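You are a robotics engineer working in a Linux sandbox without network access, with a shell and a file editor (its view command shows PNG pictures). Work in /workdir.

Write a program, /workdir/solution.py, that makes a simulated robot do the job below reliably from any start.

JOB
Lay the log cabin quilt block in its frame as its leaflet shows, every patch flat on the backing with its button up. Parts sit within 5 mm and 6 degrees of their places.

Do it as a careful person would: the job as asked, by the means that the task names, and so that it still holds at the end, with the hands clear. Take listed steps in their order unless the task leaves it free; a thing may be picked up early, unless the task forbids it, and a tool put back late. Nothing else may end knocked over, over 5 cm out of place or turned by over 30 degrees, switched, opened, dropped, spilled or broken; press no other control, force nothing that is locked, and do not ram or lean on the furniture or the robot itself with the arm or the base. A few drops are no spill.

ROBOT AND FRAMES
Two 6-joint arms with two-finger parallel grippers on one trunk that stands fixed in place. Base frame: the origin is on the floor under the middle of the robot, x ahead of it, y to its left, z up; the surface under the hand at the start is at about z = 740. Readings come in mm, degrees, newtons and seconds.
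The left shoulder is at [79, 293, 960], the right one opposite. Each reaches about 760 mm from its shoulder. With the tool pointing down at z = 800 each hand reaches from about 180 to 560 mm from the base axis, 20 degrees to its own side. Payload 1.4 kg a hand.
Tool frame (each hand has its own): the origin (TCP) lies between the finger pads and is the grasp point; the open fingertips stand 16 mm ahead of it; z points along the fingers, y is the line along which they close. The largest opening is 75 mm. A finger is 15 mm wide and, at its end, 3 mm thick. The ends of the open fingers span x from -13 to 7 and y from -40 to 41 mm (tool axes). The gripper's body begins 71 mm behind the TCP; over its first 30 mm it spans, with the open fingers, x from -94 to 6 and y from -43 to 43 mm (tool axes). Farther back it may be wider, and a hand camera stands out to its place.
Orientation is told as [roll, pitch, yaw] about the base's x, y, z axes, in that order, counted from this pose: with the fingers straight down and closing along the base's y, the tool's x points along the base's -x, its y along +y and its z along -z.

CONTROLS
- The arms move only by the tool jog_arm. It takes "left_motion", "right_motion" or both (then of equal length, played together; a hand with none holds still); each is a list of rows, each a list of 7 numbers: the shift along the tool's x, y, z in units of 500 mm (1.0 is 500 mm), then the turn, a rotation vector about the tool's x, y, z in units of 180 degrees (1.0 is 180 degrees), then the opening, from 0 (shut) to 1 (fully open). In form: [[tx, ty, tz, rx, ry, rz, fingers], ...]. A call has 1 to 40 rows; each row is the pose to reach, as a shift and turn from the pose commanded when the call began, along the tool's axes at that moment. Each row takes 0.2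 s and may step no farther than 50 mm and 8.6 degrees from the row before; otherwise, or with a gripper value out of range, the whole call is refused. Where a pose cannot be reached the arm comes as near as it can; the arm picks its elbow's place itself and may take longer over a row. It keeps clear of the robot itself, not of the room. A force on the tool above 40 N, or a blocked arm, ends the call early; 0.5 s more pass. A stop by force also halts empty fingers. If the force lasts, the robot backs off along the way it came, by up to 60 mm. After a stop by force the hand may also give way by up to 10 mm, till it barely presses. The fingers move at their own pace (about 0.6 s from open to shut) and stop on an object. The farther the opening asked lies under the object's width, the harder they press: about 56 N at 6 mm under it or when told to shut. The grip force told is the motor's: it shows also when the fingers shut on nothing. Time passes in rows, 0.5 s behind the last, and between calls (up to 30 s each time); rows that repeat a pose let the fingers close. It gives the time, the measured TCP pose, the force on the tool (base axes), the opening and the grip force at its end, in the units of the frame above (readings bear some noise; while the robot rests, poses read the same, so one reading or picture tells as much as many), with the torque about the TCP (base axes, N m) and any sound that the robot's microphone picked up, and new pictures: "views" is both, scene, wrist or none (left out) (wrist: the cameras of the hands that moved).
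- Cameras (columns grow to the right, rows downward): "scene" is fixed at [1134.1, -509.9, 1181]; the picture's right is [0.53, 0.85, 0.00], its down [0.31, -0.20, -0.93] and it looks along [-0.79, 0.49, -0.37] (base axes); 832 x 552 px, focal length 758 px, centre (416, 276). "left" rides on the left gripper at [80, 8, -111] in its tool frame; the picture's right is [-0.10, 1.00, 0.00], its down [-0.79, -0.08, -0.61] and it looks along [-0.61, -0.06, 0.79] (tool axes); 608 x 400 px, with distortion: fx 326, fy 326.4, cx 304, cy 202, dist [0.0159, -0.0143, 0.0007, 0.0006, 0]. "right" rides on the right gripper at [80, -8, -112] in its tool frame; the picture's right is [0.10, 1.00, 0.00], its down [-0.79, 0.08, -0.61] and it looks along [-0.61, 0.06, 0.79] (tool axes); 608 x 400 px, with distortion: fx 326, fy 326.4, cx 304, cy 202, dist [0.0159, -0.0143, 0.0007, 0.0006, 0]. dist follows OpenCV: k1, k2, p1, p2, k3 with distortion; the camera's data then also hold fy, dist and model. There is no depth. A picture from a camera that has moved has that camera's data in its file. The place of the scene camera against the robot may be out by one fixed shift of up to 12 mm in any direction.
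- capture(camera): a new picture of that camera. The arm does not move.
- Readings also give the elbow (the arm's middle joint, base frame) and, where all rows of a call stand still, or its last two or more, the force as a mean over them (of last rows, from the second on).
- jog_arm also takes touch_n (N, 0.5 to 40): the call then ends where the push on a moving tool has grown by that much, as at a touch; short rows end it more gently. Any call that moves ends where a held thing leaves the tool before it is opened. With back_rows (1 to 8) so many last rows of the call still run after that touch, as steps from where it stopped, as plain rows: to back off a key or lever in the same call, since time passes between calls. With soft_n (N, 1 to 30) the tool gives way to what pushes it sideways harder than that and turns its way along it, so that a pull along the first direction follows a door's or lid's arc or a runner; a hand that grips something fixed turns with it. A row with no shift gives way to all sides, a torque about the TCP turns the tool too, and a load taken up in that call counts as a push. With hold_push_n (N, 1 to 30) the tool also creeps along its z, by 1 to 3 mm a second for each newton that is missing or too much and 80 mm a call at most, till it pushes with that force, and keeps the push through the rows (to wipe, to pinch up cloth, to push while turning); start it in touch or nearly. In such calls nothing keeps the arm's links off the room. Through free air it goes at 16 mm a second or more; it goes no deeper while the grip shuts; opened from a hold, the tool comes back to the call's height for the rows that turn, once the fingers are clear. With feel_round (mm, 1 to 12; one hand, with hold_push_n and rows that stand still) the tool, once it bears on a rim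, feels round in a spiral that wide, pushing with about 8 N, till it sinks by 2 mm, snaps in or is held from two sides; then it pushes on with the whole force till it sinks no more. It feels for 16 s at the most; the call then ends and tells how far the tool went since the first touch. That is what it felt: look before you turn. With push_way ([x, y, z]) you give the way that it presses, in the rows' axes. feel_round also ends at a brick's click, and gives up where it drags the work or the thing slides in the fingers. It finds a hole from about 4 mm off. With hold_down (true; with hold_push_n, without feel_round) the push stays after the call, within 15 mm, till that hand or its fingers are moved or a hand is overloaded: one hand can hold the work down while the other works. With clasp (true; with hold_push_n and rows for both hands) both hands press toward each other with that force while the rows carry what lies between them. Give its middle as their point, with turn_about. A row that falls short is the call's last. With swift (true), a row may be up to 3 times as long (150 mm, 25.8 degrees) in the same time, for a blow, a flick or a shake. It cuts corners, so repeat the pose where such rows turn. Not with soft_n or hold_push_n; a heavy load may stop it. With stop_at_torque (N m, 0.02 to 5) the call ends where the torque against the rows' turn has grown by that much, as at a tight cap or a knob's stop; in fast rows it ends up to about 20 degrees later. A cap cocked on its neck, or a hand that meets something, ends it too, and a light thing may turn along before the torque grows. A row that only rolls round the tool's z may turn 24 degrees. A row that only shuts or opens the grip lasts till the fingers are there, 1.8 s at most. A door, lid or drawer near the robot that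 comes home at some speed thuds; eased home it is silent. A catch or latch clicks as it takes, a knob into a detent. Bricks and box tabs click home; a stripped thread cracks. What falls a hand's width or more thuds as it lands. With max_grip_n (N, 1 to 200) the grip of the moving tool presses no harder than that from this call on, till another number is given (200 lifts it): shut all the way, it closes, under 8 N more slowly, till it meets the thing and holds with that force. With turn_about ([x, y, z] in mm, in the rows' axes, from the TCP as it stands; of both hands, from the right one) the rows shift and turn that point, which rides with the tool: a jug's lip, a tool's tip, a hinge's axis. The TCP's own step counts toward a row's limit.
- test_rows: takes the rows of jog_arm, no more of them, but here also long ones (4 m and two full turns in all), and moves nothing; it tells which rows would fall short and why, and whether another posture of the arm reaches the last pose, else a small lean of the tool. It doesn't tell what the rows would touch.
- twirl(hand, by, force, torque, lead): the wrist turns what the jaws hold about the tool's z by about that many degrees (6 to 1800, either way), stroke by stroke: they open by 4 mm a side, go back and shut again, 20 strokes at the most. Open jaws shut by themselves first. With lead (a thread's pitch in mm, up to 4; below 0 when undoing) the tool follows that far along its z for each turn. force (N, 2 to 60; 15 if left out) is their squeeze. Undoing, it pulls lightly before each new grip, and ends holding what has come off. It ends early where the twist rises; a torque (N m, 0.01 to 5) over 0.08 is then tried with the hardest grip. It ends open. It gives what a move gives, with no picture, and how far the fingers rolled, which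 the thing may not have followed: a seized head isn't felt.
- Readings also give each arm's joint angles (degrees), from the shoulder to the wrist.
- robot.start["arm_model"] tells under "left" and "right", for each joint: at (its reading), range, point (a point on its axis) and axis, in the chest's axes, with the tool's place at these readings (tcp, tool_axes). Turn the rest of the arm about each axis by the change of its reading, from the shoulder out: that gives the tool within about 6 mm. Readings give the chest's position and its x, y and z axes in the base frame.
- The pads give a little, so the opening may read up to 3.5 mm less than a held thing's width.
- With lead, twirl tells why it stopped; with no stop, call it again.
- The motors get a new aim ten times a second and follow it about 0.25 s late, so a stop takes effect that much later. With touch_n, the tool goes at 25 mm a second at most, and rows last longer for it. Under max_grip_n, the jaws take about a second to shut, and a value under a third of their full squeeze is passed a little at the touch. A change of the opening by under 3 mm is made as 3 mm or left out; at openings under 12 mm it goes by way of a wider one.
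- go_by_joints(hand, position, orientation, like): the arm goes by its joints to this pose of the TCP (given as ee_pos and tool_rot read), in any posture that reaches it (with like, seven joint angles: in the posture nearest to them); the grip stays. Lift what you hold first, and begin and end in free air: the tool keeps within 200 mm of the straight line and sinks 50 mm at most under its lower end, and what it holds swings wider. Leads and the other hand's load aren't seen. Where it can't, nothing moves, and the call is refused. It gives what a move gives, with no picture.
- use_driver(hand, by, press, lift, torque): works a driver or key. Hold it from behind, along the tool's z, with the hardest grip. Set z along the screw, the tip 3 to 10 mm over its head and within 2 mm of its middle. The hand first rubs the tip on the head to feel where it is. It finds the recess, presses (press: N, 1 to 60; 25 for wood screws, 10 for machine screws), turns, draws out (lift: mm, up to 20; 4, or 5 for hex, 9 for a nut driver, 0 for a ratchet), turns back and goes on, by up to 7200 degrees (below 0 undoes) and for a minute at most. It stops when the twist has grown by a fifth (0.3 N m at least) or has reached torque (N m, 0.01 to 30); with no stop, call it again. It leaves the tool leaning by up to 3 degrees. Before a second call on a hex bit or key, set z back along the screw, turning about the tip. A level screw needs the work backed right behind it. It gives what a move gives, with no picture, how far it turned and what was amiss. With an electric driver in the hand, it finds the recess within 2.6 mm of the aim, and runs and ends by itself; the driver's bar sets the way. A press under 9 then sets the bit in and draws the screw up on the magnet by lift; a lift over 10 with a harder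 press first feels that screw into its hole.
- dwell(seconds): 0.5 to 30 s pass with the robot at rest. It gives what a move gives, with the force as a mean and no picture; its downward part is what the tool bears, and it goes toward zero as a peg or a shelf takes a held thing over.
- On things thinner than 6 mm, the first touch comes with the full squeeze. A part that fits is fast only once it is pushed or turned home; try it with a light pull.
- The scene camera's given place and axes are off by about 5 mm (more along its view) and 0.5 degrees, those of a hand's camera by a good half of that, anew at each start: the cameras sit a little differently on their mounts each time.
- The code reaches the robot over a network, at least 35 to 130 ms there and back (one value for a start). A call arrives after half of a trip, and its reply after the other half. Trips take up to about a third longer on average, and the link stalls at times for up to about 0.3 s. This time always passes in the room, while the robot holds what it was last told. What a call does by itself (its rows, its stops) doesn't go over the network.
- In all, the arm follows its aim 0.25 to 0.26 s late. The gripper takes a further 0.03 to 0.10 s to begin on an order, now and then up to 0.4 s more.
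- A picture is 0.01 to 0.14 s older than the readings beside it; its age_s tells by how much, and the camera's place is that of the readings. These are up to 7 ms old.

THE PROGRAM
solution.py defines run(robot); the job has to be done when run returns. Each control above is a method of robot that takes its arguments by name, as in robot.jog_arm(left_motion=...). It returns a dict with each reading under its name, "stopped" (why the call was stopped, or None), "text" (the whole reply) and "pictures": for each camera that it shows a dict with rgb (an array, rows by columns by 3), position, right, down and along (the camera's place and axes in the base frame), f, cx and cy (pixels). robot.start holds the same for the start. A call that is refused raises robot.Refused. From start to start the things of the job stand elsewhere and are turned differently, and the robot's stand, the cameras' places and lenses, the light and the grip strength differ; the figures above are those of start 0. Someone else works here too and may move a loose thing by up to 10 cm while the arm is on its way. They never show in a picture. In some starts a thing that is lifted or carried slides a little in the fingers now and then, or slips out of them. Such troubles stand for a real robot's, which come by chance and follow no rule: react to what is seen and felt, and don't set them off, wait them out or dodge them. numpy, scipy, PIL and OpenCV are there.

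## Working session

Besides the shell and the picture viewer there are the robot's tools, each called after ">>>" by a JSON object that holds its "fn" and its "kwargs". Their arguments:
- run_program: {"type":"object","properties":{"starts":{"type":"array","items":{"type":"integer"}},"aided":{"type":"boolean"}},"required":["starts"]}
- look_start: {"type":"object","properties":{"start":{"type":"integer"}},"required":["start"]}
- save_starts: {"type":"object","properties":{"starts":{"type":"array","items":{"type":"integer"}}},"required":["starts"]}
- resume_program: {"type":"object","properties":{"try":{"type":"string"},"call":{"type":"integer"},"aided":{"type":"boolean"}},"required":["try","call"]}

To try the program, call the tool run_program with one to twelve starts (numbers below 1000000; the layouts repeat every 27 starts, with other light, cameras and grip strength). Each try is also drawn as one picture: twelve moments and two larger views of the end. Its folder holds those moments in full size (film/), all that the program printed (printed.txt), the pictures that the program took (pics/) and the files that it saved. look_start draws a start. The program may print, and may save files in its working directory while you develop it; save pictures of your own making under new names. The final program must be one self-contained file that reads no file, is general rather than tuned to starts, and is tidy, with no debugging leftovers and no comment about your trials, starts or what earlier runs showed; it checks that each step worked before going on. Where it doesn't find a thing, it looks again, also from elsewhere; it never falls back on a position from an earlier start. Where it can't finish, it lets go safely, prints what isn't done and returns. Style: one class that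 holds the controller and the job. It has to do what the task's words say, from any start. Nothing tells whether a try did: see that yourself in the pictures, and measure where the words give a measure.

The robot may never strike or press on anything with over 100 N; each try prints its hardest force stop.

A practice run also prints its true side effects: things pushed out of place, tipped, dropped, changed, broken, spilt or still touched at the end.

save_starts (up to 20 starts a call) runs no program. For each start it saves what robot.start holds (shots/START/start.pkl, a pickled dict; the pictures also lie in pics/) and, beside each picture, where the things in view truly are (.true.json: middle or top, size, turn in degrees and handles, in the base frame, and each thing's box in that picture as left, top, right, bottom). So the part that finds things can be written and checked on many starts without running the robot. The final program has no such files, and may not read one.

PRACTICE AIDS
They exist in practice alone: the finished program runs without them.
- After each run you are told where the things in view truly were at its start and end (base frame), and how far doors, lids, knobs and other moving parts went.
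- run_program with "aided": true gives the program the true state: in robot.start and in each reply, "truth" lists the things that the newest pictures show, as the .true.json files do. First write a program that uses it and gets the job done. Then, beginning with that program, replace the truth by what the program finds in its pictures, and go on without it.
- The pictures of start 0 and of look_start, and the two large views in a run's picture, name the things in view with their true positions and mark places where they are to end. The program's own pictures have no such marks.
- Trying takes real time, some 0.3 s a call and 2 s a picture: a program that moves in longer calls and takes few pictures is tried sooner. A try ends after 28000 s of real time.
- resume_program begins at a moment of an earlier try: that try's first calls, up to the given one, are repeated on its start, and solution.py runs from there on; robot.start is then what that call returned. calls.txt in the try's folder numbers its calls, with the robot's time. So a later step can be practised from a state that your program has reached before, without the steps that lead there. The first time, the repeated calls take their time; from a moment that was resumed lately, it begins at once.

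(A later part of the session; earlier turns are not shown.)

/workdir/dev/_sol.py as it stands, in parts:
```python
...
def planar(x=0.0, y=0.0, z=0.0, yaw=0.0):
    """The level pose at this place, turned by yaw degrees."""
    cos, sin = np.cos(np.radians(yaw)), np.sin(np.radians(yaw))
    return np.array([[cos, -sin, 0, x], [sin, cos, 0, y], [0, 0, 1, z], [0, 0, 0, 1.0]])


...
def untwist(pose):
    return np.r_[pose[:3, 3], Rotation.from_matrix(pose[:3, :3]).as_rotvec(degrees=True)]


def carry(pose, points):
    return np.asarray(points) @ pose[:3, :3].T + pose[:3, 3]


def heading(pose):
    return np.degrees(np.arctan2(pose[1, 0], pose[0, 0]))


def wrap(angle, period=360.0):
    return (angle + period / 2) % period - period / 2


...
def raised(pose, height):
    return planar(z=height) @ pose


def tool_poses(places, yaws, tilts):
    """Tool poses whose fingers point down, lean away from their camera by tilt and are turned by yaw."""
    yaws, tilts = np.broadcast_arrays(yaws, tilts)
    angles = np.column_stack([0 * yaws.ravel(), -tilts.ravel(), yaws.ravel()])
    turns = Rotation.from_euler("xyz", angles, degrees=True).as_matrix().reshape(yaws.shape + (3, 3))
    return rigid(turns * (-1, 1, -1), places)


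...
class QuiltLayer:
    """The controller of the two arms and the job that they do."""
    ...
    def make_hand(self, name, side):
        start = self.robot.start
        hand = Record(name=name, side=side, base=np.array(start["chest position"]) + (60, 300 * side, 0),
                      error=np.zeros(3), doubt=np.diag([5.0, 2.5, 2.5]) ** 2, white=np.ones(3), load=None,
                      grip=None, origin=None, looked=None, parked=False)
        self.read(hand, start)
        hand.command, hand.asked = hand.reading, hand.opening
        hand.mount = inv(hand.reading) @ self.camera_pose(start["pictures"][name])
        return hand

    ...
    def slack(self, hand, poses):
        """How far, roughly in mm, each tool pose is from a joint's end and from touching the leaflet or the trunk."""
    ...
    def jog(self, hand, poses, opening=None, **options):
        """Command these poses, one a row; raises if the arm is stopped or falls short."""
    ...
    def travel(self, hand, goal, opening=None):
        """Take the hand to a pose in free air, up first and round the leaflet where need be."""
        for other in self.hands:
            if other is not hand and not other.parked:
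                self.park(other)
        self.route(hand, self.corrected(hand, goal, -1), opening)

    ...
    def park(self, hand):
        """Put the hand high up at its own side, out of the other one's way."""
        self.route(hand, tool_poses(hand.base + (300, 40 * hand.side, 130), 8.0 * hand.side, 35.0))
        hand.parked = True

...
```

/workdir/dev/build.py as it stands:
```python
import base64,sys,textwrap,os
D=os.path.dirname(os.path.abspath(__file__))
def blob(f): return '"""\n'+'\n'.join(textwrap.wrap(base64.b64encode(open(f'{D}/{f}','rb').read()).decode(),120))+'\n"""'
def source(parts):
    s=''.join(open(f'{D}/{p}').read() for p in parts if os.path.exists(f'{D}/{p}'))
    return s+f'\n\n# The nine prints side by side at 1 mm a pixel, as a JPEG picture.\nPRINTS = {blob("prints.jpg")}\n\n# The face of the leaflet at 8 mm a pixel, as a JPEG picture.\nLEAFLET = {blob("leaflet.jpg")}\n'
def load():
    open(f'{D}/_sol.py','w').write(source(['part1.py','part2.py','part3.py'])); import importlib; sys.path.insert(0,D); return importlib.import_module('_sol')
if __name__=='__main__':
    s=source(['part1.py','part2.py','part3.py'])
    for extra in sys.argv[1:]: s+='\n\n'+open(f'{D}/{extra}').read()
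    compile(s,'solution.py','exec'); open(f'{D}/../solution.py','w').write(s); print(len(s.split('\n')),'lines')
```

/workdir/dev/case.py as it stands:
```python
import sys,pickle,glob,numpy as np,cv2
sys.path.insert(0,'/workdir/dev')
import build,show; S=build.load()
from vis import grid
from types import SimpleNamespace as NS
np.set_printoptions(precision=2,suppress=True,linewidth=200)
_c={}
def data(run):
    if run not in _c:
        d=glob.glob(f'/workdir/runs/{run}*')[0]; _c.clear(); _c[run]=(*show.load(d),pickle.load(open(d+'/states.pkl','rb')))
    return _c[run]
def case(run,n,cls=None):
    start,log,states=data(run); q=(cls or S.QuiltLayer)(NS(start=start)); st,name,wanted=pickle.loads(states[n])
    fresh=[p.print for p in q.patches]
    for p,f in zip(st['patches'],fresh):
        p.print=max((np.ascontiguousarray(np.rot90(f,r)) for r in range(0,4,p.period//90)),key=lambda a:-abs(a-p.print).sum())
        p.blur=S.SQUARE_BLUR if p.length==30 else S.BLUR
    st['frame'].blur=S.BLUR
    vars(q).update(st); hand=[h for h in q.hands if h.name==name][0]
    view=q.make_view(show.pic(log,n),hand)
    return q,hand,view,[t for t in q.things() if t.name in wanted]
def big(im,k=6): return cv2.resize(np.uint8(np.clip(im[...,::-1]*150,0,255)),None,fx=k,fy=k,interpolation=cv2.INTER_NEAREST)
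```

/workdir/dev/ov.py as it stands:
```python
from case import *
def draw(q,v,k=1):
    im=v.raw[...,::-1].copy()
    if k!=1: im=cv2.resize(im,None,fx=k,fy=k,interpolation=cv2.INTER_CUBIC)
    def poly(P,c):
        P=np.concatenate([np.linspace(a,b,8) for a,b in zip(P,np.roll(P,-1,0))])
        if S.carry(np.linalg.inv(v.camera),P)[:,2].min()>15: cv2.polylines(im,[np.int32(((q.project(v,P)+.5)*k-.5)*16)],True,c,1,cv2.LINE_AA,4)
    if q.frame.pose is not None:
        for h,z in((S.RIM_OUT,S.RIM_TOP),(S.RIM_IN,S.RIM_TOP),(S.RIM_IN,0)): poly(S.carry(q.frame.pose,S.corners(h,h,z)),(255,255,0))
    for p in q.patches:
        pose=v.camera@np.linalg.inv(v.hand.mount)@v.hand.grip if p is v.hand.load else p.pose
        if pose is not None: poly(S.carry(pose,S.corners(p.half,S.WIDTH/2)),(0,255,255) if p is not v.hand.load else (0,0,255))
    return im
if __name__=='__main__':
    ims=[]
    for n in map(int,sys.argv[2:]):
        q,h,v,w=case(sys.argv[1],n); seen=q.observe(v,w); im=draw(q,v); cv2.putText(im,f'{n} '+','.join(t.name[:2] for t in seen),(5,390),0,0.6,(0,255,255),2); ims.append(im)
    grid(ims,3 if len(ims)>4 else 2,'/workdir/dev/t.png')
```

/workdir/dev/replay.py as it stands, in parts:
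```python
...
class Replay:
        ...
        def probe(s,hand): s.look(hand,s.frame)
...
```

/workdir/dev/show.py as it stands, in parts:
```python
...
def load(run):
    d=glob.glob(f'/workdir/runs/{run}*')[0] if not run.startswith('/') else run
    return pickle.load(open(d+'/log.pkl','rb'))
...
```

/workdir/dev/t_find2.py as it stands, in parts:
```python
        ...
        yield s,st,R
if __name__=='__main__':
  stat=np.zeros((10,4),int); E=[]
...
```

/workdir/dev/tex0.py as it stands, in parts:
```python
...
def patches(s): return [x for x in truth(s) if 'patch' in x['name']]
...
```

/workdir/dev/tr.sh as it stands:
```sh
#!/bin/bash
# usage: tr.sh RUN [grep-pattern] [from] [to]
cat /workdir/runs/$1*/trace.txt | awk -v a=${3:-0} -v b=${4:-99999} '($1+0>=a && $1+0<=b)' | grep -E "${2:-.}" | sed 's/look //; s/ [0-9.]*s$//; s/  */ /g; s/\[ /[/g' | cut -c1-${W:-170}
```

View /workdir/dev/t.png

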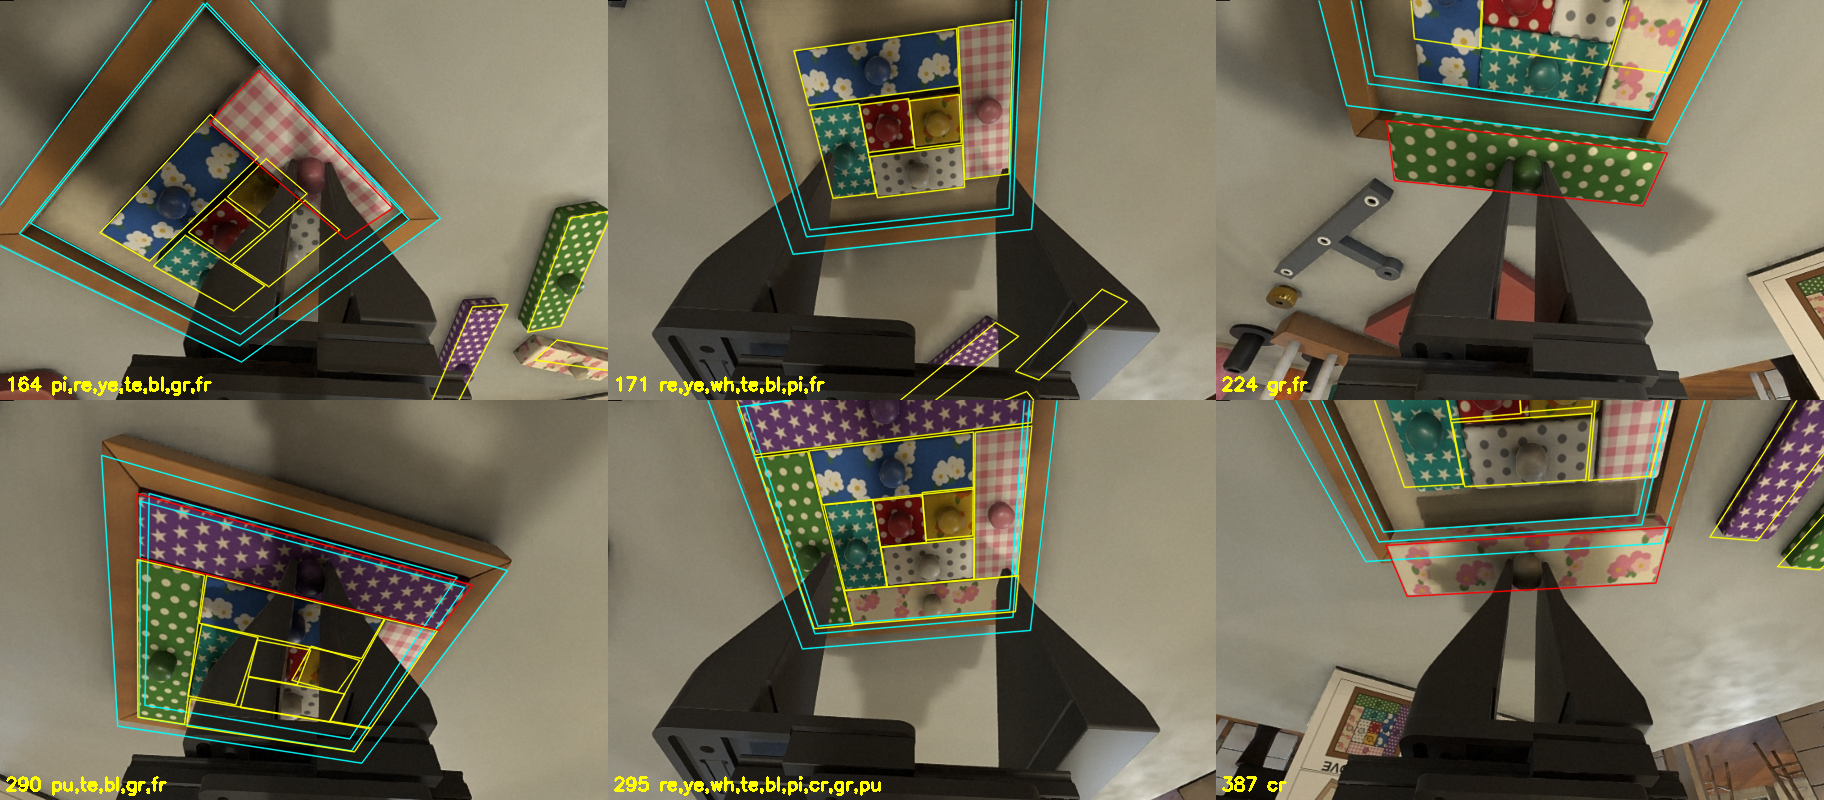

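```bash
cd /workdir/dev && cat > tru.py <<'E'
from case import *
NAMES='re ye wh te bl pi cr gr pu'.split()
def truth_map(run):
    """call -> {name: pose}; keeps the last known pose of things out of view"""
    start,log,_=data(run); last={}; out={}
    def take(t):
        sq=[x for x in t if x['name']=='square patch']
        for x in t:
            P=S.planar(*x['centre'],x['yaw']) if 'centre' in x and 'yaw' in x else None
            if 'frame' in x['name'] and 'quilt' in x['name']: last['fr']=P
            elif 'patch' in x['name']:
                L=max(x['size'][:2]); c={30:['re','ye'],60:['wh','te'],90:['bl','pi'],120:['cr','gr'],150:['pu']}[int(round(L/30)*30)]
                same=[y for y in t if 'patch' in y['name'] and abs(max(y['size'][:2])-L)<5]
                if len(same)==len(c): k=c[[y is x for y in same].index(True)]
                else: k=min(c,key=lambda k:np.linalg.norm(last[k][:2,3]-P[:2,3]) if k in last else 60)
                last[k]=P@S.planar(yaw=90)
    take(start['truth']); out[0]=dict(last)
    for n,(_,_,r) in enumerate(log,1):
        if r.get('pictures') and r.get('truth'): take(r['truth']); out[n]=dict(last)
    return out
def rel(T,q,k,my_heading):
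    F=T['fr']; F=F@S.planar(yaw=90*round((my_heading-S.heading(F))/90)); p=q.patches[NAMES.index(k)]; R=np.linalg.inv(F)@T[k]
    return np.r_[(R-p.cell)[:2,3],S.wrap(S.heading(R)-S.heading(p.cell),p.period)],T[k][2,3]-761
if __name__=='__main__':
    np.set_printoptions(precision=1,suppress=True,linewidth=200)
    run=sys.argv[1]; TM=truth_map(run); start,log,states=data(run); lo,hi=map(int,sys.argv[2:4])
    for n in sorted(states):
        if lo<=n<=hi and n in TM:
            st,name,_=pickle.loads(states[n]); q=NS(**st); T=TM[n]
            if 'fr' not in T or q.frame.pose is None: continue
            s=[(k,*rel(T,q,k,S.heading(q.frame.pose))) for k in NAMES if k in T]
            s=[f'{k}{np.r_[v,z] if abs(z)>0.6 else v}' for k,v,z in s if np.linalg.norm(v[:2])<25]
            line=' '.join(s).replace('[ ','[').replace('  ',' ').replace('  ',' ')
            if s and line!=globals().get('prev'): print(n,line)
            prev=line
E
python - <<'E'
import sys; sys.path.insert(0,'/workdir/dev')
from case import *
start,log,_=data('016_start23'); print(log[163][2]['truth'][:2])
E
python tru.py 016_start23 40 296 | cut -c1-230; cd ..; dev/tr.sh 016_start23 'cell|block' 40 150 | cut -c1-150
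```

```text
[{'name': 'quilt block frame', 'centre': [397.0, -129.0, 749.0], 'size': [179.0, 179.0, 18.0], 'yaw': 132.0, 'tilt': 0, 'foot_top_z': [740.0, 758.0]}, {'name': 'square patch', 'centre': [397.0, -129.0, 761.0], 'size': [30.0, 30.0, 26.0], 'yaw': 40.0, 'tilt': 0, 'foot_top_z': [748.0, 774.0]}]
42 re[-0. -0. -1. 41.]
44 re[-0.7 0.7 -1. 17. ]
46 re[-0. -0. -2.]
63 re[-0. -0. -2.] ye[1. 5.5 0. 45. ]
65 re[-0. -0. -2.] ye[-0.4 4. -1. 16. ]
67 re[-0. -0. -2.] ye[0.5 1.9 0. ]
72 re[-0. -0. -2.] ye[1.2 1.2 0. ]
83 re[-0. -0. -2.] ye[1.2 1.2 0. ] wh[7.4 1.1 -4. 43. ]
85 re[-0. -0. -2.] ye[1.2 1.2 0. ] wh[2.6 -2.7 0. 17. ]
87 re[-0. -0. -2.] ye[1.2 1.2 0. ] wh[2.6 -2.7 0. ]
122 re[-0. -0. -2.] ye[1.2 1.2 0. ] wh[2.6 -2.7 0. ] te[-6.8 -4.3 4. 41. ]
124 re[-0. -0. -2.] ye[1.2 1.2 0. ] wh[2.6 -2.7 0. ] te[-1.8 -6.1 1. 18. ]
126 re[-0. -0. -2.] ye[1.2 1.2 0. ] wh[1.9 -2. 0. ] te[-0.6 -1.8 0. ]
131 re[-0. -0. -2.] ye[1.2 1.2 0. ] wh[1.9 -2. 0. ] te[0.2 -2.5 0. ]
142 re[-0. -0. -2.] ye[1.2 1.2 0. ] wh[1.9 -2. 0. ] te[0.2 -2.5 0. ] bl[4.2 5.7 -3. 39. ]
144 re[-0. -0. -2.] ye[1.2 1.2 0. ] wh[1.9 -2. 0. ] te[0.2 -2.5 0. ] bl[-3.9 -1.8 0. 19. ]
146 re[-0. -0. -2.] ye[1.2 1.2 0. ] wh[1.9 -2. 0. ] te[0.2 -2.5 0. ] bl[-2.6 -0.3 0. ]
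162 re[-0. -0. -2.] ye[1.2 1.2 0. ] wh[1.9 -2. 0. ] te[0.2 -2.5 0. ] bl[-2.6 -0.3 0. ] pi[-9.1 6.1 5. 40. ]
164 re[-0. -0. -2.] ye[1.2 1.2 0. ] wh[1.9 -2. 0. ] te[0.2 -2.5 0. ] bl[-2.6 -0.3 0. ] pi[-2.5 1.5 1. 17. ]
166 re[0.1 -2.8 0. ] ye[0.7 -3.8 0. ] wh[2. -3.4 0. ] te[-0.5 -3.2 0. ] bl[-1.7 -3.8 0. ] pi[-1.5 -3.4 0. 1. ]
171 re[0.2 -4.2 1. ] ye[0.1 -4.5 1. ] wh[2.7 -4.1 0. ] te[-0.5 -3.2 0. ] bl[-2.3 -4.5 0. ] pi[-3.6 -4.3 0. ]
182 re[0.2 -4.2 1. ] ye[0.1 -4.5 1. ] wh[2.7 -4.1 0. ] te[-0.5 -3.2 0. ] bl[-2.3 -4.5 0. ] pi[-3.6 -4.3 0. ] cr[11.7 -4.2 -4. 45. ]
184 re[0.2 -4.2 1. ] ye[0.1 -4.5 1. ] wh[2.7 -4.1 0. ] te[-0.5 -3.2 0. ] bl[-2.3 -4.5 0. ] pi[-3.6 -4.3 0. ] cr[4.4 -1.7 0. 18. ]
186 re[-4. -4.5 0. ] ye[-4.2 -4.7 0. ] wh[-4.4 -4.5 0. ] te[-4.8 -3.5 0. ] bl[-3.7 -4.6 0. ] pi[-4.4 -3.6 0. ] cr[-4. -3.6 0. 1. ]
191 re[-4. -4.5 0. ] ye[-4.2 -4.7 0. ] wh[-4.4 -4.5 0. ] te[-4.8 -3.5 0. ] bl[-3.7 -4.6 0. ] pi[-4.4 -3.6 0. ] cr[-4. -3.6 0. ]
224 re[-4. -4.5 0. ] ye[-4.2 -4.7 0. ] wh[-4.4 -4.5 0. ] te[-4.8 -3.5 0. ] bl[-3.7 -4.6 0. ] pi[-4.4 -3.6 0. ] cr[-4. -3.6 0. ] gr[-7.4 -3.3 0. 39. ]
226 re[-3.3 -3.7 0. ] ye[-3.5 -4. 0. ] wh[-4.4 -3. 0. ] te[-4.1 -2.7 0. ] bl[-3.7 -4.6 0. ] pi[-4.4 -3.6 0. ] cr[-4. -3.6 0. ] gr[-3. 6.1 0. 26. ]
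230 re[-4.1 -3. 0. ] ye[-4.2 -3.3 0. ] wh[-4.4 -3. 0. ] te[-4.1 -2.7 0. ] bl[-3.7 -4.6 0. ] pi[-4.4 -3.6 0. ] cr[-4. -3.6 0. ]
247 re[-4.1 -3. 0. ] ye[-4.2 -3.3 0. ] wh[-4.4 -3. 0. ] te[-4.1 -2.7 0. ] bl[-3.7 -4.6 0. ] pi[-4.4 -3.6 0. ] cr[-4. -3.6 0. ] gr[-9.5 -4.1 0. 39. ]
249 re[-3.6 0.5 1. ] ye[-3.7 0.3 1. ] wh[-4.7 1.2 1. ] te[-4.3 1.5 1. ] bl[-3.7 -4.6 0. ] pi[-5.3 -0.1 1. ] cr[-4. -3.6 0. ] gr[-2.4 9.7 0. 18. ]
251 re[-3.6 0.5 1. ] ye[-3.7 0.3 1. ] wh[-4.7 1.2 1. ] te[-4.3 1.5 1. ] bl[-3.7 -4.6 0. ] pi[-5.3 -0.1 1. ] cr[-4. -3.6 0. ] gr[-3.7 -6.7 1. 18. ]
253 re[-3.6 0.5 1. ] ye[-3.7 0.3 1. ] wh[-4.7 1.2 1. ] te[-4.3 1.5 1. ] bl[-4.7 0.3 0. ] pi[-5.3 -0.1 1. ] cr[-4.2 0.7 0. ] gr[-2.7 0.5 1. 1. ]
258 re[-3.6 0.5 1. ] ye[-3.7 0.3 1. ] wh[-4.7 1.2 1. ] te[-4.3 1.5 1. ] bl[-4.7 0.3 0. ] pi[-5.3 -0.1 1. ] cr[-4.2 0.7 0. ] gr[-2.7 0.5 1. ]
286 re[-3.6 0.5 1. ] ye[-3.7 0.3 1. ] wh[-4.7 1.2 1. ] te[-4.3 1.5 1. ] bl[-4.7 0.3 0. ] pi[-5.3 -0.1 1. ] cr[-4.2 0.7 0. ] gr[-2.7 0.5 1. ] pu[-5.4 5.1 0. 41. ]
288 re[-3.6 0.5 1. ] ye[-3.7 0.3 1. ] wh[-4.7 1.2 1. ] te[-4.3 1.5 1. ] bl[-4.7 0.3 0. ] pi[-5.3 -0.1 1. ] cr[-4.2 0.7 0. ] gr[-2.7 0.5 1. ] pu[-4.4 0.2 0. 17. ]
290 re[0.7 0.7 0. ] ye[0.5 0.5 0. ] wh[-0.3 0. 0. ] te[-0.1 1.8 0. ] bl[0.9 0.6 0. ] pi[0.4 0.2 0. ] cr[0.1 0.9 0. ] gr[0.9 -0.1 0. ] pu[-0.2 0.4 0. ]
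42 r [400 -130 822] e[1.2 -3.5 -1.2] op12.3 re,fr held[0.4 -0.8 17.2] cell[0.9 -0.6 44.1 0.1 0.1 0.4]
44 r [398 -130 798] e[1.2 -3.4 -1.4] op12.3 re,fr held[0.3 -0.8 17.3] cell[-0.5 -0.6 19.7 0.2 0. -0.1]
46 r [398 -129 781] e[1.6 -3.3 -1.4] op12.5 re,fr held[0.6 -0.9 17.3] cell[-0.2 -1.1 2.2 -0. -0.2 -0.3]
51 block re[1.1 -0.4 -1.7]
63 r [370 -103 827] e[5.7 -3. -1.2] op13.0 ye,re,fr held[-0.3 -0.3 17.6] cell[0.4 5.6 48.1 0.4 0. 0.4]
65 r [370 -105 798] e[5.6 -2.9 -1.2] op13.0 ye,re,fr held[-0. -0.5 17.7] cell[-0.4 3.9 19.2 0.2 0.1 -0.2]
67 r [373 -106 781] e[6. -2.9 -1.1] op13.0 ye,re,fr held[-0.7 0. 17.6] cell[0.3 2.4 2.7 0. -0.4 -0.7]
72 block re[0.5 -0.2 -1.7] ye[0.6 0.6 0.4]
83 l [411 -99 824] e[-3.8 1.8 1.4] op12.6 wh,ye,fr held[6.6 -1.1 16.7] cell[8.9 3.6 45.1 -0. -0.5 -4.8]
85 l [410 -105 799] e[-4.2 2.3 1.5] op12.6 wh,fr held[6.4 -1.1 16.9] cell[3.8 -0.6 19.5 -0.3 0. -0.5]
87 l [408 -106 782] e[-3.6 2.5 1.7] op12.3 wh,fr held[6.6 -1.1 16.7] cell[2.8 -2.5 2.4 -0.2 0.1 -0.6]
92 block re[0.4 -0.5 -1.4] ye[2.5 3.9 -0.7] wh[3.5 -3. 0.2]
122 r [429 -151 822] e[1.7 -3.5 -1.1] op12.5 te,re,ye,wh,fr held[3.3 -1. 18.1] cell[-6.9 -4.3 42.1 0. 0.5 4. ]
124 r [434 -148 798] e[1.5 -3.6 -1.1] op12.5 te,re,ye,wh,fr held[3.1 -1. 18.3] cell[-0.8 -6.3 18.6 0.3 -0. 0.2]
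126 r [431 -143 781] e[2. -3.6 -1.1] op12.7 te,re,ye,wh,fr held[3.2 -0.9 18.2] cell[-0.2 -2.1 1. -0.1 -0.1 0.2]
131 block re[0.7 -0.2 -1.9] ye[-0.1 0.3 -0.8] wh[3.5 -1.7 0.6] te[0.5 -2.7 0.5]
142 l [368 -149 820] e[-5.9 2.6 1.7] op12.5 bl,ye,wh,te,fr held[5.7 -1.5 18. ] cell[4.7 7.2 39.7 -1.5 0. -3.2]
144 l [368 -160 800] e[-6.5 2.7 1.8] op12.5 bl,ye,wh,te,fr held[5.5 -1.5 18.3] cell[-4. -1. 19.6 -0.1 0.3 -0.1]
146 l [369 -157 781] e[-6. 2.7 1.8] op12.5 bl,wh,te,fr held[5.5 -1.6 18.3] cell[-2.7 -0.6 0.4 -0.1 0.4 -0.2]
```

```bash
cd /workdir && dev/tr.sh 016_start0 . 1 66 | cut -c1-200 | tail -22; cd dev; python - <<'E'
from case import *
start,log,_=data('016_start0')
for n in (66,67):
    r=log[n-1][2]; print([l[:400] for l in r['text'].split('\n') if 'reach' in l or 'short' in l], r['right_ee_pos'], r['right_tool_rot'], r['right_joint angles'], r['left_ee_pos'])
for n in range(52,64):
    _,kw,r=log[n-1]; h='left' if 'left_motion' in kw else 'right'; m=kw[h+'_motion']; print(n,h[0],len(m),np.round(np.array(m[-1][:3])*500),r[h+'_ee_pos'],r[h+'_tool_rot'],r[h+'_wrist_force'],r[h+'_opening'])
E
python ov.py 016_start0 55 57 62 65
```

```text
20 l [381 144 893] e[2.3 2.1 2. ] op74.9 ye,wh,bl,cr,gr green@[-36.2 -29. 136. ]
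20 l [477 103 925] e[-1.3 2.2 2.4] op74.9 pu
20 MAP [('fr', 662, 81, 21), ('re', 185, 57, 62), ('ye', 455, 117, -71), ('wh', 377, -24, 100), ('te', 303, -128, -166), ('bl', 301, 105, 70), ('pi', 402, -157, 20), ('cr
20 PLACE [480. -180.] 20.965363073116354
20 ASIDE pink
23 r [402 -158 827] e[1.2 0.1 2.9] op24.1 pi,pu pink@[-0.8 3.5 74.2]
25 r [407 -156 788] e[1.1 0.2 2.9] op24.1 pi,pu pink@[2.2 -0.6 34.8]
29 r [404 -157 825] e[0.8 0.2 2.9] op12.2 pi,pu held[2.2 -1. 18.3] 
31 r [245 -54 823] e[-0.6 0.2 3.3] op12.2 pi,re,wh,te,cr held[2. -1.1 18.7] 
36 r [244 -55 826] e[-1.1 0.1 3.3] op23.4 re,wh,te,pi,cr pink@[0.7 -0.9 72.8]
36 ASIDE purple
38 r [478 -9 820] e[-7.3 -0.1 2.6] op23.4 wh,bl,gr,pu purple@[32.4 4.4 58.8]
40 r [475 -5 791] e[-7.3 -0.1 2.6] op23.4 wh,bl,gr,pu purple@[17.7 1.3 34.4]
44 r [472 -4 821] e[-7.8 -0.2 2.6] op12.5 pu,wh,bl,gr held[7. -1.1 17.3] 
46 r [652 -294 829] e[-7.8 -0.2 2.6] op12.5 pu held[6.9 -1.1 17.4] 
51 r [654 -294 819] e[-8.7 -0.1 3.2] op23.4 pu purple@[31.1 -1.5 58.5]
54 l [576 84 823] e[-5.2 1.7 2.5] op43.9 fr frame[648.6 67.1] 20.6
56 l [560 69 790] e[-4.7 1.8 2.6] op43.9 fr frame[648.2 65.6] 20.9
65 r [440 -183 911] e[3.2 0.2 2.7] op74.9 fr frame[496.1 -147. ] 21.8
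65 LAY red right tilt 10 yaw -170
66 RECOVER RuntimeError: the right arm fell short (out of reach)
66 LAY red right tilt 10 yaw -170
["right hand out of reach, approached as far as the arm can: row 17 (row 17: the arm would meet the robot's body; short by 11.0 mm and 1.0 degrees)"] [211.7, 54.2, 832.4] [0.1, 5.9, 63.0] [66.3, 46.8, 0.0, 73.9, 65.2, 89.6, 3.3] [358.5, 339.2, 1092.3]
["right hand out of reach, approached as far as the arm can: row 6 (row 6: the arm would meet the robot's body; short by 9.0 mm and 1.0 degrees)"] [192.5, 74.1, 823.3] [0.0, 7.0, 66.6] [70.0, 51.6, 0.0, 67.8, 67.7, 89.6, 3.3] [358.5, 339.3, 1092.3]
52 r 22 [  77.  -42. -383.] [359.7, -339.8, 1088.8] [0.0, -34.6, -7.8] [0.0, 0.8, -1.2] 23.4
53 l 23 [   8. -285.  319.] [576.1, 83.9, 828.3] [1.2, -33.6, -69.2] [-4.7, 1.2, -0.1] 43.9
54 l 1 [ 0. -0.  0.] [576.2, 84.0, 828.5] [1.2, -33.6, -69.2] [-3.1, 1.9, 0.4] 43.9
55 l 7 [ 13. -18.  33.] [560.5, 68.5, 794.5] [1.1, -33.3, -70.0] [0.0, -0.3, 0.3] 43.9
56 l 1 [-0.  0. -0.] [560.5, 68.5, 794.6] [1.1, -33.3, -70.0] [0.1, 0.4, 0.9] 43.9
57 l 5 [ 9. -1. 16.] [562.3, 67.0, 775.6] [1.2, -33.3, -70.1] [0.4, 0.4, 0.9] 43.9
58 l 4 [0. 0. 0.] [561.5, 67.1, 774.4] [0.9, -33.4, -69.6] [1.4, -0.2, 1.3] 13.2
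59 l 25 [-147. -243.   87.] [398.8, -169.9, 777.0] [0.5, -32.3, -68.3] [-5.6, 10.6, 3.7] 13.2
60 l 3 [ 4.  8. -5.] [399.7, -169.2, 777.5] [0.7, -32.3, -68.2] [0.3, -0.5, 0.5] 13.2
61 l 4 [-0.  0.  0.] [399.8, -169.5, 777.4] [0.7, -32.5, -68.3] [0.6, -0.5, 0.0] 44.2
62 l 6 [-31.   0. -49.] [397.9, -167.1, 825.1] [0.4, -31.7, -68.2] [-1.0, 0.8, -0.7] 44.2
63 l 28 [ 276.  156. -476.] [358.5, 339.2, 1092.3] [0.2, -35.2, 7.9] [-0.9, -1.0, -0.8] 44.2Traceback (most recent call last):
  File "/workdir/dev/ov.py", line 17, in <module>
    q,h,v,w=case(sys.argv[1],n); seen=q.observe(v,w); im=draw(q,v); cv2.putText(im,f'{n} '+','.join(t.name[:2] for t in seen),(5,390),0,0.6,(0,255,255),2); ims.append(im)
            ~~~~^^^^^^^^^^^^^^^
  File "/workdir/dev/case.py", line 13, in case
    start,log,states=data(run); q=(cls or S.QuiltLayer)(NS(start=start)); st,name,wanted=pickle.loads(states[n])
                                                                                                      ~~~~~~^^^
KeyError: 55
```

```bash
cd /workdir && cat > dev/exp_probe.py <<'E'
import pickle
def run(robot):
    q = QuiltLayer(robot); rng=np.random.default_rng(1); log=[]
    R,L=q.hands
    for h in q.hands: q.jog(h,q.line(h,h.command,raised(h.command,5)))
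    q.park(L); q.travel(R,tool_poses((330,-100,850),30.,0.))
    for k in range(260):
        if k==170: q.park(R); q.travel(L,tool_poses((330,100,850),-30.,0.))
        h=R if k<170 else L
        y=-h.side*rng.uniform(-330,190); z=rng.choice([770,800,825,880]); tilt=rng.choice([-30,-20,-10,0,0,10,20])
        yaw=np.degrees(np.arctan2(y-h.base[1],140))+rng.uniform(-105,105)
        poses=[tool_poses((x,y,z),yaw,float(tilt)) for x in range(300,119,-10)]
        rows=[]
        for p in poses:
            s=untwist(inv(h.command)@p); rows.append([*map(float,s[:3]/500),*map(float,s[3:]/180),0.3])
        try: r=robot.test_rows(**{h.name+'_motion':rows})
        except robot.Refused as e: r={'text':'REFUSED '+str(e)}
        log.append((h.name,np.array(poses),yaw,tilt,r['text']))
    pickle.dump(log,open('probe.pkl','wb'))
    for l in log[:4]: print(l[-1][:700])
E
python dev/build.py exp_probe.py
```

```text
1419 lines
```

>>> {"fn": "run_program", "kwargs": {"starts": [23], "aided": true}}

```text
start 23: the program ran to its end; ended at 44 s after 266 calls; force stops 0; side effects: none; picture: runs/017_start23/film.png
truly, at the start (base frame, mm): quilt block frame middle [397.0, -129.0, 749.0], turned 132.0 degrees; square patch middle [267.0, 60.0, 753.0], turned 173.0 degrees; square patch middle [562.0, -199.0, 753.0], turned -152.0 degrees; strip patch middle [469.0, 232.0, 753.0], turned -160.0 degrees; strip patch middle [580.0, 277.0, 753.0], turned -78.0 degrees; strip patch middle [334.0, 272.0, 753.0], turned 95.0 degrees; strip patch middle [417.0, 47.0, 753.0], turned -90.0 degrees; strip patch middle [596.0, 175.0, 753.0], turned -26.0 degrees; strip patch middle [472.0, 111.0, 753.0], turned 96.0 degrees; strip patch middle [575.0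, 54.0, 753.0], turned -93.0 degrees; thread guide bar middle [458.0, -370.0, 746.0], turned -90.0 degrees; cone stand base middle [587.0, -385.0, 748.0], turned -90.0 degrees; mast thumb nut middle [445.0, -495.0, 747.0], turned -90.0 degrees; spool pin middle [490.0, -550.0, 796.0], turned -90.0 degrees; spool pin middle [535.0, -550.0, 796.0], turned -90.0 degrees
truly, at the end (base frame, mm): quilt block frame middle [397.0, -129.0, 749.0], turned 132.0 degrees; square patch middle [267.0, 60.0, 753.0], turned 173.0 degrees; square patch middle [562.0, -199.0, 753.0], turned -152.0 degrees; strip patch middle [469.0, 232.0, 753.0], turned -160.0 degrees; strip patch middle [580.0, 277.0, 753.0], turned -78.0 degrees; strip patch middle [334.0, 272.0, 753.0], turned 95.0 degrees; strip patch middle [417.0, 47.0, 753.0], turned -90.0 degrees; strip patch middle [596.0, 175.0, 753.0], turned -26.0 degrees; strip patch middle [472.0, 111.0, 753.0], turned 96.0 degrees; strip patch middle [575.0, 54.0, 753.0], turned -93.0 degrees; thread guide bar middle [458.0, -370.0, 746.0], turned -90.0 degrees; spool pin middle [490.0, -550.0, 796.0], turned -90.0 degrees; mast thumb nut middle [445.0, -495.0, 747.0], turned -90.0 degrees; spool pin middle [535.0, -550.0, 796.0], turned -90.0 degrees; cone stand base middle [587.0, -385.0, 748.0], turned -90.0 degrees; spool pin middle [580.0, -550.0, 796.0], turned -90.0 degrees
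every row is in reach
right hand would fall short: row 1, 2, 3, 4, 5, 6, 7, 8, 9, 10, 11, 12, 13, 14, 15, 16, 17, 18, 19 (row 1: joint 4 at its end (1 is at the shoulder); short by 82.0 mm and 9.0 degrees; no clear posture reaches the last pose from here)
right hand would fall short: row 1, 2, 3, 4, 9, 10, 11, 12, 13, 14, 15, 16, 17, 18, 19 (row 1: joint 4 at its end (1 is at the shoulder); short by 20.0 mm and 5.0 degrees; no clear posture reaches the last pose from here)
right hand would fall short: row 8, 9, 10, 11, 12, 13, 14, 15, 16, 17, 18, 19 (row 8: the arm would meet the robot's body; short by 9.0 mm and 0.0 degrees; no clear posture reaches the last pose from here)
```

```bash
cd /workdir/dev && cat > probe.py <<'E'
from case import *
import re
from scipy.optimize import least_squares
log=pickle.load(open(glob.glob('/workdir/runs/017*')[0]+'/probe.pkl','rb'))
start,_,_=data('016_start23'); q=S.QuiltLayer(NS(start=start)); H={h.name:h for h in q.hands}
B=[];OK=[];FAIL=[]
for nm,P,yaw,tilt,t in log:
    m=re.search(r'short: row ([\d, ]+) \(row (\d+): ([^;]+); short by ([\d.]+) mm and ([\d.]+)',t)
    bad=[int(x)-1 for x in m.group(1).split(',')] if m else []
    if not m and 'every' not in t: print(t[:200]); continue
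    sl=q.slack(H[nm],P)
    for i in range(len(P)): (FAIL if i in bad else OK).append((nm,P[i],sl[i]))
    if m and 'body' in m.group(3):
        i=int(m.group(2))-1; p=P[i].copy(); B.append((nm,p,float(m.group(4)),yaw,tilt,sl[i],i))
if __name__=='__main__':
    print(len(B),'body; failing rows with my slack >3,>10,>20:',[sum(s>k for _,_,s in FAIL) for k in(3,10,20)],'of',len(FAIL),'; ok rows with slack<0:',sum(s<0 for _,_,s in OK),'of',len(OK))
    for nm,p,d,yaw,tilt,sl,i in sorted(B,key=lambda b:-b[5])[:28]:
        print(nm[0],p[:3,3].round(),'yaw',round(yaw),'tilt',tilt,'short',d,'slack',round(sl),'cam',S.carry(p,(88,0,-120)).round())
E
python probe.py
```

```text
194 body; failing rows with my slack >3,>10,>20: [np.int64(332), np.int64(252), np.int64(115)] of 2285 ; ok rows with slack<0: 461 of 2655
r [ 200. -296.  770.] yaw -59 tilt -30 short 6.0 slack 43 cam [ 192. -282.  918.]
l [200.  61. 800.] yaw -54 tilt -30 short 5.0 slack 42 cam [191.  74. 948.]
l [210. 294. 770.] yaw 68 tilt -30 short 4.0 slack 41 cam [204. 279. 918.]
l [260.  14. 770.] yaw -141 tilt 10 short 8.0 slack 41 cam [344.  81. 873.]
l [190. 216. 880.] yaw -25 tilt 0 short 7.0 slack 40 cam [ 110.  253. 1000.]
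r [240.  93. 770.] yaw 105 tilt 20 short 4.0 slack 40 cam [272. -27. 853.]
r [270. 121. 800.] yaw 137 tilt 0 short 5.0 slack 39 cam [334.  61. 920.]
r [ 230. -316.  880.] yaw 2 tilt 10 short 9.0 slack 39 cam [ 123. -319.  983.]
r [270.  74. 800.] yaw 157 tilt 0 short 4.0 slack 38 cam [351.  40. 920.]
r [ 210. -306.  800.] yaw -67 tilt -20 short 6.0 slack 37 cam [ 194. -268.  943.]
l [270.  -1. 800.] yaw -125 tilt -10 short 5.0 slack 37 cam [308.  53. 933.]
r [270. -51. 800.] yaw 157 tilt 0 short 4.0 slack 36 cam [351. -86. 920.]
r [220. -71. 800.] yaw 75 tilt -10 short 4.0 slack 35 cam [ 202. -134.  933.]
r [220. -58. 800.] yaw 69 tilt 0 short 5.0 slack 35 cam [ 188. -140.  920.]
l [280. 139. 800.] yaw -131 tilt -20 short 4.0 slack 35 cam [307. 170. 943.]
r [ 280. -121.  770.] yaw 151 tilt -10 short 7.0 slack 35 cam [ 338. -153.  903.]
r [ 240. -189.  800.] yaw 102 tilt 0 short 5.0 slack 34 cam [ 258. -275.  920.]
l [260. -80. 770.] yaw -127 tilt 0 short 11.0 slack 34 cam [313. -10. 890.]
r [ 210. -276.  770.] yaw -66 tilt -10 short 9.0 slack 33 cam [ 184. -216.  903.]
r [ 250. -191.  770.] yaw 106 tilt -20 short 7.0 slack 32 cam [ 262. -231.  913.]
l [240. 325. 800.] yaw 101 tilt -10 short 5.0 slack 32 cam [252. 260. 933.]
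r [230.  72. 770.] yaw 93 tilt 0 short 4.0 slack 32 cam [234. -15. 890.]
l [250. 217. 800.] yaw -115 tilt 0 short 11.0 slack 32 cam [287. 297. 920.]
l [240. 103. 770.] yaw -110 tilt 10 short 11.0 slack 31 cam [277. 204. 873.]
r [ 260. -243.  770.] yaw -50 tilt 20 short 8.0 slack 31 cam [ 180. -149.  853.]
r [ 270. -184.  800.] yaw 141 tilt 0 short 6.0 slack 31 cam [ 338. -240.  920.]
r [ 220. -298.  800.] yaw 75 tilt 0 short 7.0 slack 31 cam [ 197. -383.  920.]
l [190. 289. 800.] yaw 48 tilt -30 short 12.0 slack 30 cam [179. 277. 948.]
```

```bash
cd /workdir/dev && cat > probe2.py <<'E'
from probe import *
Pb=np.array([S.planar(x=d)@p for nm,p,d,yaw,tilt,sl,i in B if i>0 and d<14]); sb=np.array([H[b[0]].side for b in B if b[6]>0 and b[2]<14])
Pok=np.array([p for _,p,_ in OK]); print(len(Pb))
def dist(P,balls,X,z0,z1,each=False):
    c=np.einsum('nij,kj->nki',P[:,:3,:3],balls[:,:3])+P[:,None,:3,3]
    dx=c[...,0]-X; dz=np.maximum(z0-c[...,2],c[...,2]-z1)
    d=np.hypot(np.maximum(dx,0),np.maximum(dz,0))+np.minimum(np.maximum(dx,dz),0)-balls[:,3]
    return d if each else d.min(1)
def balls(v):
    b=[(0,0,0,22),(-15,18,-35,28),(-15,-18,-35,28)]
    for k in range(2): x,y,z,r=v[4*k:4*k+4]; b+=[(x,y,z,r),(x,-y,z,r)]
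    b+=[(-44,0,-135,42),(-44,0,-190,50),(-44,0,-240,45),(35,0,-125,22),(v[8],0,v[9],v[10])]
    return np.array(b,float)
v0=np.array([-25,42,-88,30,-68,38,-88,30,88,-120,24,125,860,920.])
def res(v):
    b=balls(v); return np.r_[dist(Pb,b,*v[11:]),np.minimum(dist(Pok,b,*v[11:]),0)*0.3,(v-v0)*np.r_[[0.05]*11,0.02,0.02,0.02]]
r=least_squares(res,v0,loss='soft_l1',f_scale=3); v=r.x; print(v.round()); e=dist(Pb,balls(v),*v[11:],each=True); d=e.min(1)
print(np.percentile(d,[2,10,50,90,98]),np.bincount(e.argmin(1)))
for i in np.argsort(-d)[:14]: print(sb[i],Pb[i][:3,3].round(),round(d[i]),e[i].argmin(),'cam',S.carry(Pb[i],(88,0,-120)).round(),'wrist',S.carry(Pb[i],S.WRIST).round())
E
python probe2.py
```

```text
191
[ -11.   35.  -23.   39.  -80.   45.  -67.   33.  261. -145.  -11.  152.  806.  858.]
[-6.43 -3.81 -0.04  6.52 27.33] [ 9  0  0 72 55 28 18  0  0  0  0  9]
-1 [ 258. -291.  880.] 72 3 cam [ 137. -317.  963.] wrist [ 243. -294. 1052.]
-1 [ 239. -316.  880.] 64 3 cam [ 132. -319.  983.] wrist [ 253. -315. 1052.]
-1 [ 228. -246.  825.] 43 4 cam [ 121. -244.  928.] wrist [ 242. -246.  997.]
-1 [ 226. -309.  825.] 38 4 cam [ 140. -291.  945.] wrist [ 269. -319.  992.]
-1 [ 202. -279.  800.] 25 4 cam [ 136. -278.  933.] wrist [ 274. -280.  956.]
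-1 [ 208. -246.  800.] 22 3 cam [ 121. -259.  920.] wrist [ 252. -240.  967.]
-1 [ 204. -227.  825.] 21 3 cam [ 116. -233.  945.] wrist [ 248. -225.  992.]
1 [197. 216. 880.] 21 4 cam [ 117.  253. 1000.] wrist [ 237.  198. 1047.]
-1 [ 207. -275.  800.] 17 4 cam [ 122. -252.  920.] wrist [ 250. -286.  967.]
-1 [ 201. -301.  825.] 16 3 cam [ 137. -315.  958.] wrist [ 272. -285.  981.]
1 [198. 258. 800.] 15 4 cam [133. 269. 933.] wrist [269. 247. 956.]
1 [190. 281. 880.] 10 3 cam [104. 192. 963.] wrist [ 179.  270. 1052.]
1 [220.  63. 770.] 10 3 cam [144. -13. 873.] wrist [230.  73. 942.]
1 [230. 164. 770.] 9 4 cam [196. 266. 873.] wrist [235. 151. 942.]
```

```bash
cd /workdir/dev && cat > probe2.py <<'E'
from probe import *
Pb=np.array([S.planar(x=d)@p for nm,p,d,yaw,tilt,sl,i in B if i>0 and d<14])
Pok=np.array([p for _,p,_ in OK])
def dist(P,balls,X,z0,z1,R,each=False):
    c=np.einsum('nij,kj->nki',P[:,:3,:3],balls[:,:3])+P[:,None,:3,3]
    dx=c[...,0]-X; dz=np.maximum(z0-c[...,2],c[...,2]-z1)
    d=np.hypot(np.maximum(dx,0),np.maximum(dz,0))+np.minimum(np.maximum(dx,dz),0)
    d2=np.hypot(c[...,0]-60,abs(c[...,1])-300)-R+np.maximum(900-c[...,2],0)
    d=np.minimum(d,d2)-balls[:,3]
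    return d if each else d.min(1)
def balls(v):
    b=[(0,0,0,22),(-15,18,-35,28),(-15,-18,-35,28)]
    for k in range(2): x,y,z,r=v[4*k:4*k+4]; b+=[(x,y,z,r),(x,-y,z,r)]
    b+=[(-44,0,-135,42),(-44,0,-190,50),(-44,0,-240,45),(35,0,-125,22),(v[8],0,v[9],v[10])]
    return np.array(b,float)
best=None
for z0,z1,X in((860,920,125),(820,900,150),(780,880,150),(840,940,150)):
    v0=np.array([-25,42,-88,30,-68,38,-88,30,88,-120,24,X,z0,z1,55.])
    def res(v):
        b=balls(v); return np.r_[dist(Pb,b,*v[11:]),np.minimum(dist(Pok,b,*v[11:]),0)*0.3,(v-v0)*np.r_[[0.3]*11,0.02,0.02,0.02,0.02]]
    r=least_squares(res,v0,loss='soft_l1',f_scale=3); v=r.x; e=dist(Pb,balls(v),*v[11:],each=True); d=e.min(1)
    print(round(r.cost),v.round(),np.percentile(d,[2,10,50,90,98]).round(),np.bincount(e.argmin(1)))
    if best is None or r.cost<best[0]: best=(r.cost,v,e)
_,v,e=best; d=e.min(1)
for i in np.r_[np.argsort(-d)[:7],np.argsort(d)[:5]]: print(Pb[i][:3,3].round(),round(d[i]),e[i].argmin(),'cam',S.carry(Pb[i],(88,0,-120)).round(),'wrist',S.carry(Pb[i],S.WRIST).round())
E
python probe2.py
```

```text
726 [  -8.   47.  -48.   19.  -73.   35.  -68.   32.   93. -126.    9.  165.  813.  858.   64.] [-8. -3.  0.  3.  7.] [19  4  2 59 44 27 17  0  0  1  0 18]
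725 [  -8.   47.  -48.   19.  -73.   34.  -68.   32.   93. -126.   10.  165.  813.  858.   64.] [-8. -3.  0.  3.  7.] [19  4  2 58 44 27 17  0  0  1  0 19]
725 [  -7.   47.  -48.   19.  -74.   35.  -67.   32.   93. -126.   10.  165.  812.  858.   64.] [-8. -3.  0.  3.  7.] [19  4  2 58 44 27 17  0  0  1  0 19]
1532 [ -6. -49. -47.  14. -71. -31. -69.  33. 109. -35. -17. 168. 818. 858.  64.] [-8. -3. -0.  5. 27.] [21  6  2 42 47 17 27  0  0  1  3 25]
[227.  39. 825.] 13 3 cam [298. -41. 928.] wrist [217.  50. 997.]
[ 204. -227.  825.] 11 11 cam [ 116. -233.  945.] wrist [ 248. -225.  992.]
[ 268. -243.  770.] 10 11 cam [ 188. -149.  853.] wrist [ 258. -231.  942.]
[209. 132. 825.] 7 1 cam [323.  83. 908.] wrist [223. 126. 997.]
[221.  41. 825.] 7 3 cam [288. -63. 908.] wrist [229.  28. 997.]
[174. 149. 770.] 7 4 cam [158. 154. 918.] wrist [291. 116. 892.]
[ 193. -327.  825.] 6 0 cam [ 156. -308.  968.] wrist [ 280. -372.  967.]
[ 145. -312.  880.] -14 11 cam [ 110. -334. 1023.] wrist [ 229. -261. 1022.]
[175. 127. 825.] -12 0 cam [ 87. 123. 945.] wrist [219. 129. 992.]
[257. 107. 825.] -11 5 cam [322.  97. 958.] wrist [186. 119. 981.]
[177.  19. 825.] -10 0 cam [ 89.  25. 945.] wrist [221.  15. 992.]
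[ 142. -292.  880.] -7 11 cam [ 120. -327. 1023.] wrist [ 193. -208. 1022.]
```

```bash
cd /workdir/dev && cat > probe3.py <<'E'
from probe import *
Pb=np.array([S.planar(x=d)@p for nm,p,d,yaw,tilt,sl,i in B if i>0 and d<14]); Pok=np.array([p for _,p,_ in OK])
def dist(P,balls,X,z0,z1,R):
    c=np.einsum('nij,kj->nki',P[:,:3,:3],balls[:,:3])+P[:,None,:3,3]
    d=np.hypot(np.maximum(c[...,0]-X,0),np.maximum(np.maximum(z0-c[...,2],c[...,2]-z1),0))
    d2=np.hypot(np.hypot(c[...,0]-60,abs(c[...,1])-300),np.maximum(900-c[...,2],0))-R
    return (np.minimum(d,d2)-balls[:,3]).min(1)
new=np.array([(0,0,0,18),(-12,18,-30,24),(-12,-18,-30,24),(-15,44,-60,26),(-15,-44,-60,26),(-70,38,-72,32),(-70,-38,-72,32),(-44,0,-135,42),(-44,0,-190,50),(-44,0,-240,45),(35,0,-125,22),(88,0,-120,22)],float)
for nm,b in(('old',S.HAND_BALLS),('new',new)):
    v0=np.array([165,813,858,55.])
    r=least_squares(lambda v:np.r_[dist(Pb,b,*v),np.minimum(dist(Pok,b,*v),0)*0.3,(v-v0)*0.02],v0,loss='soft_l1',f_scale=3)
    print(nm,round(r.cost),r.x.round(),np.percentile(dist(Pb,b,*r.x),[0,2,10,50,90,98,100]).round())
E
python probe3.py
```

```text
old 2454 [172. 817. 859.  52.] [-19. -16. -10.   1.   9.  12.  17.]
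new 1123 [165. 803. 863.  56.] [-17. -10.  -5.   0.   5.  10.  12.]
```

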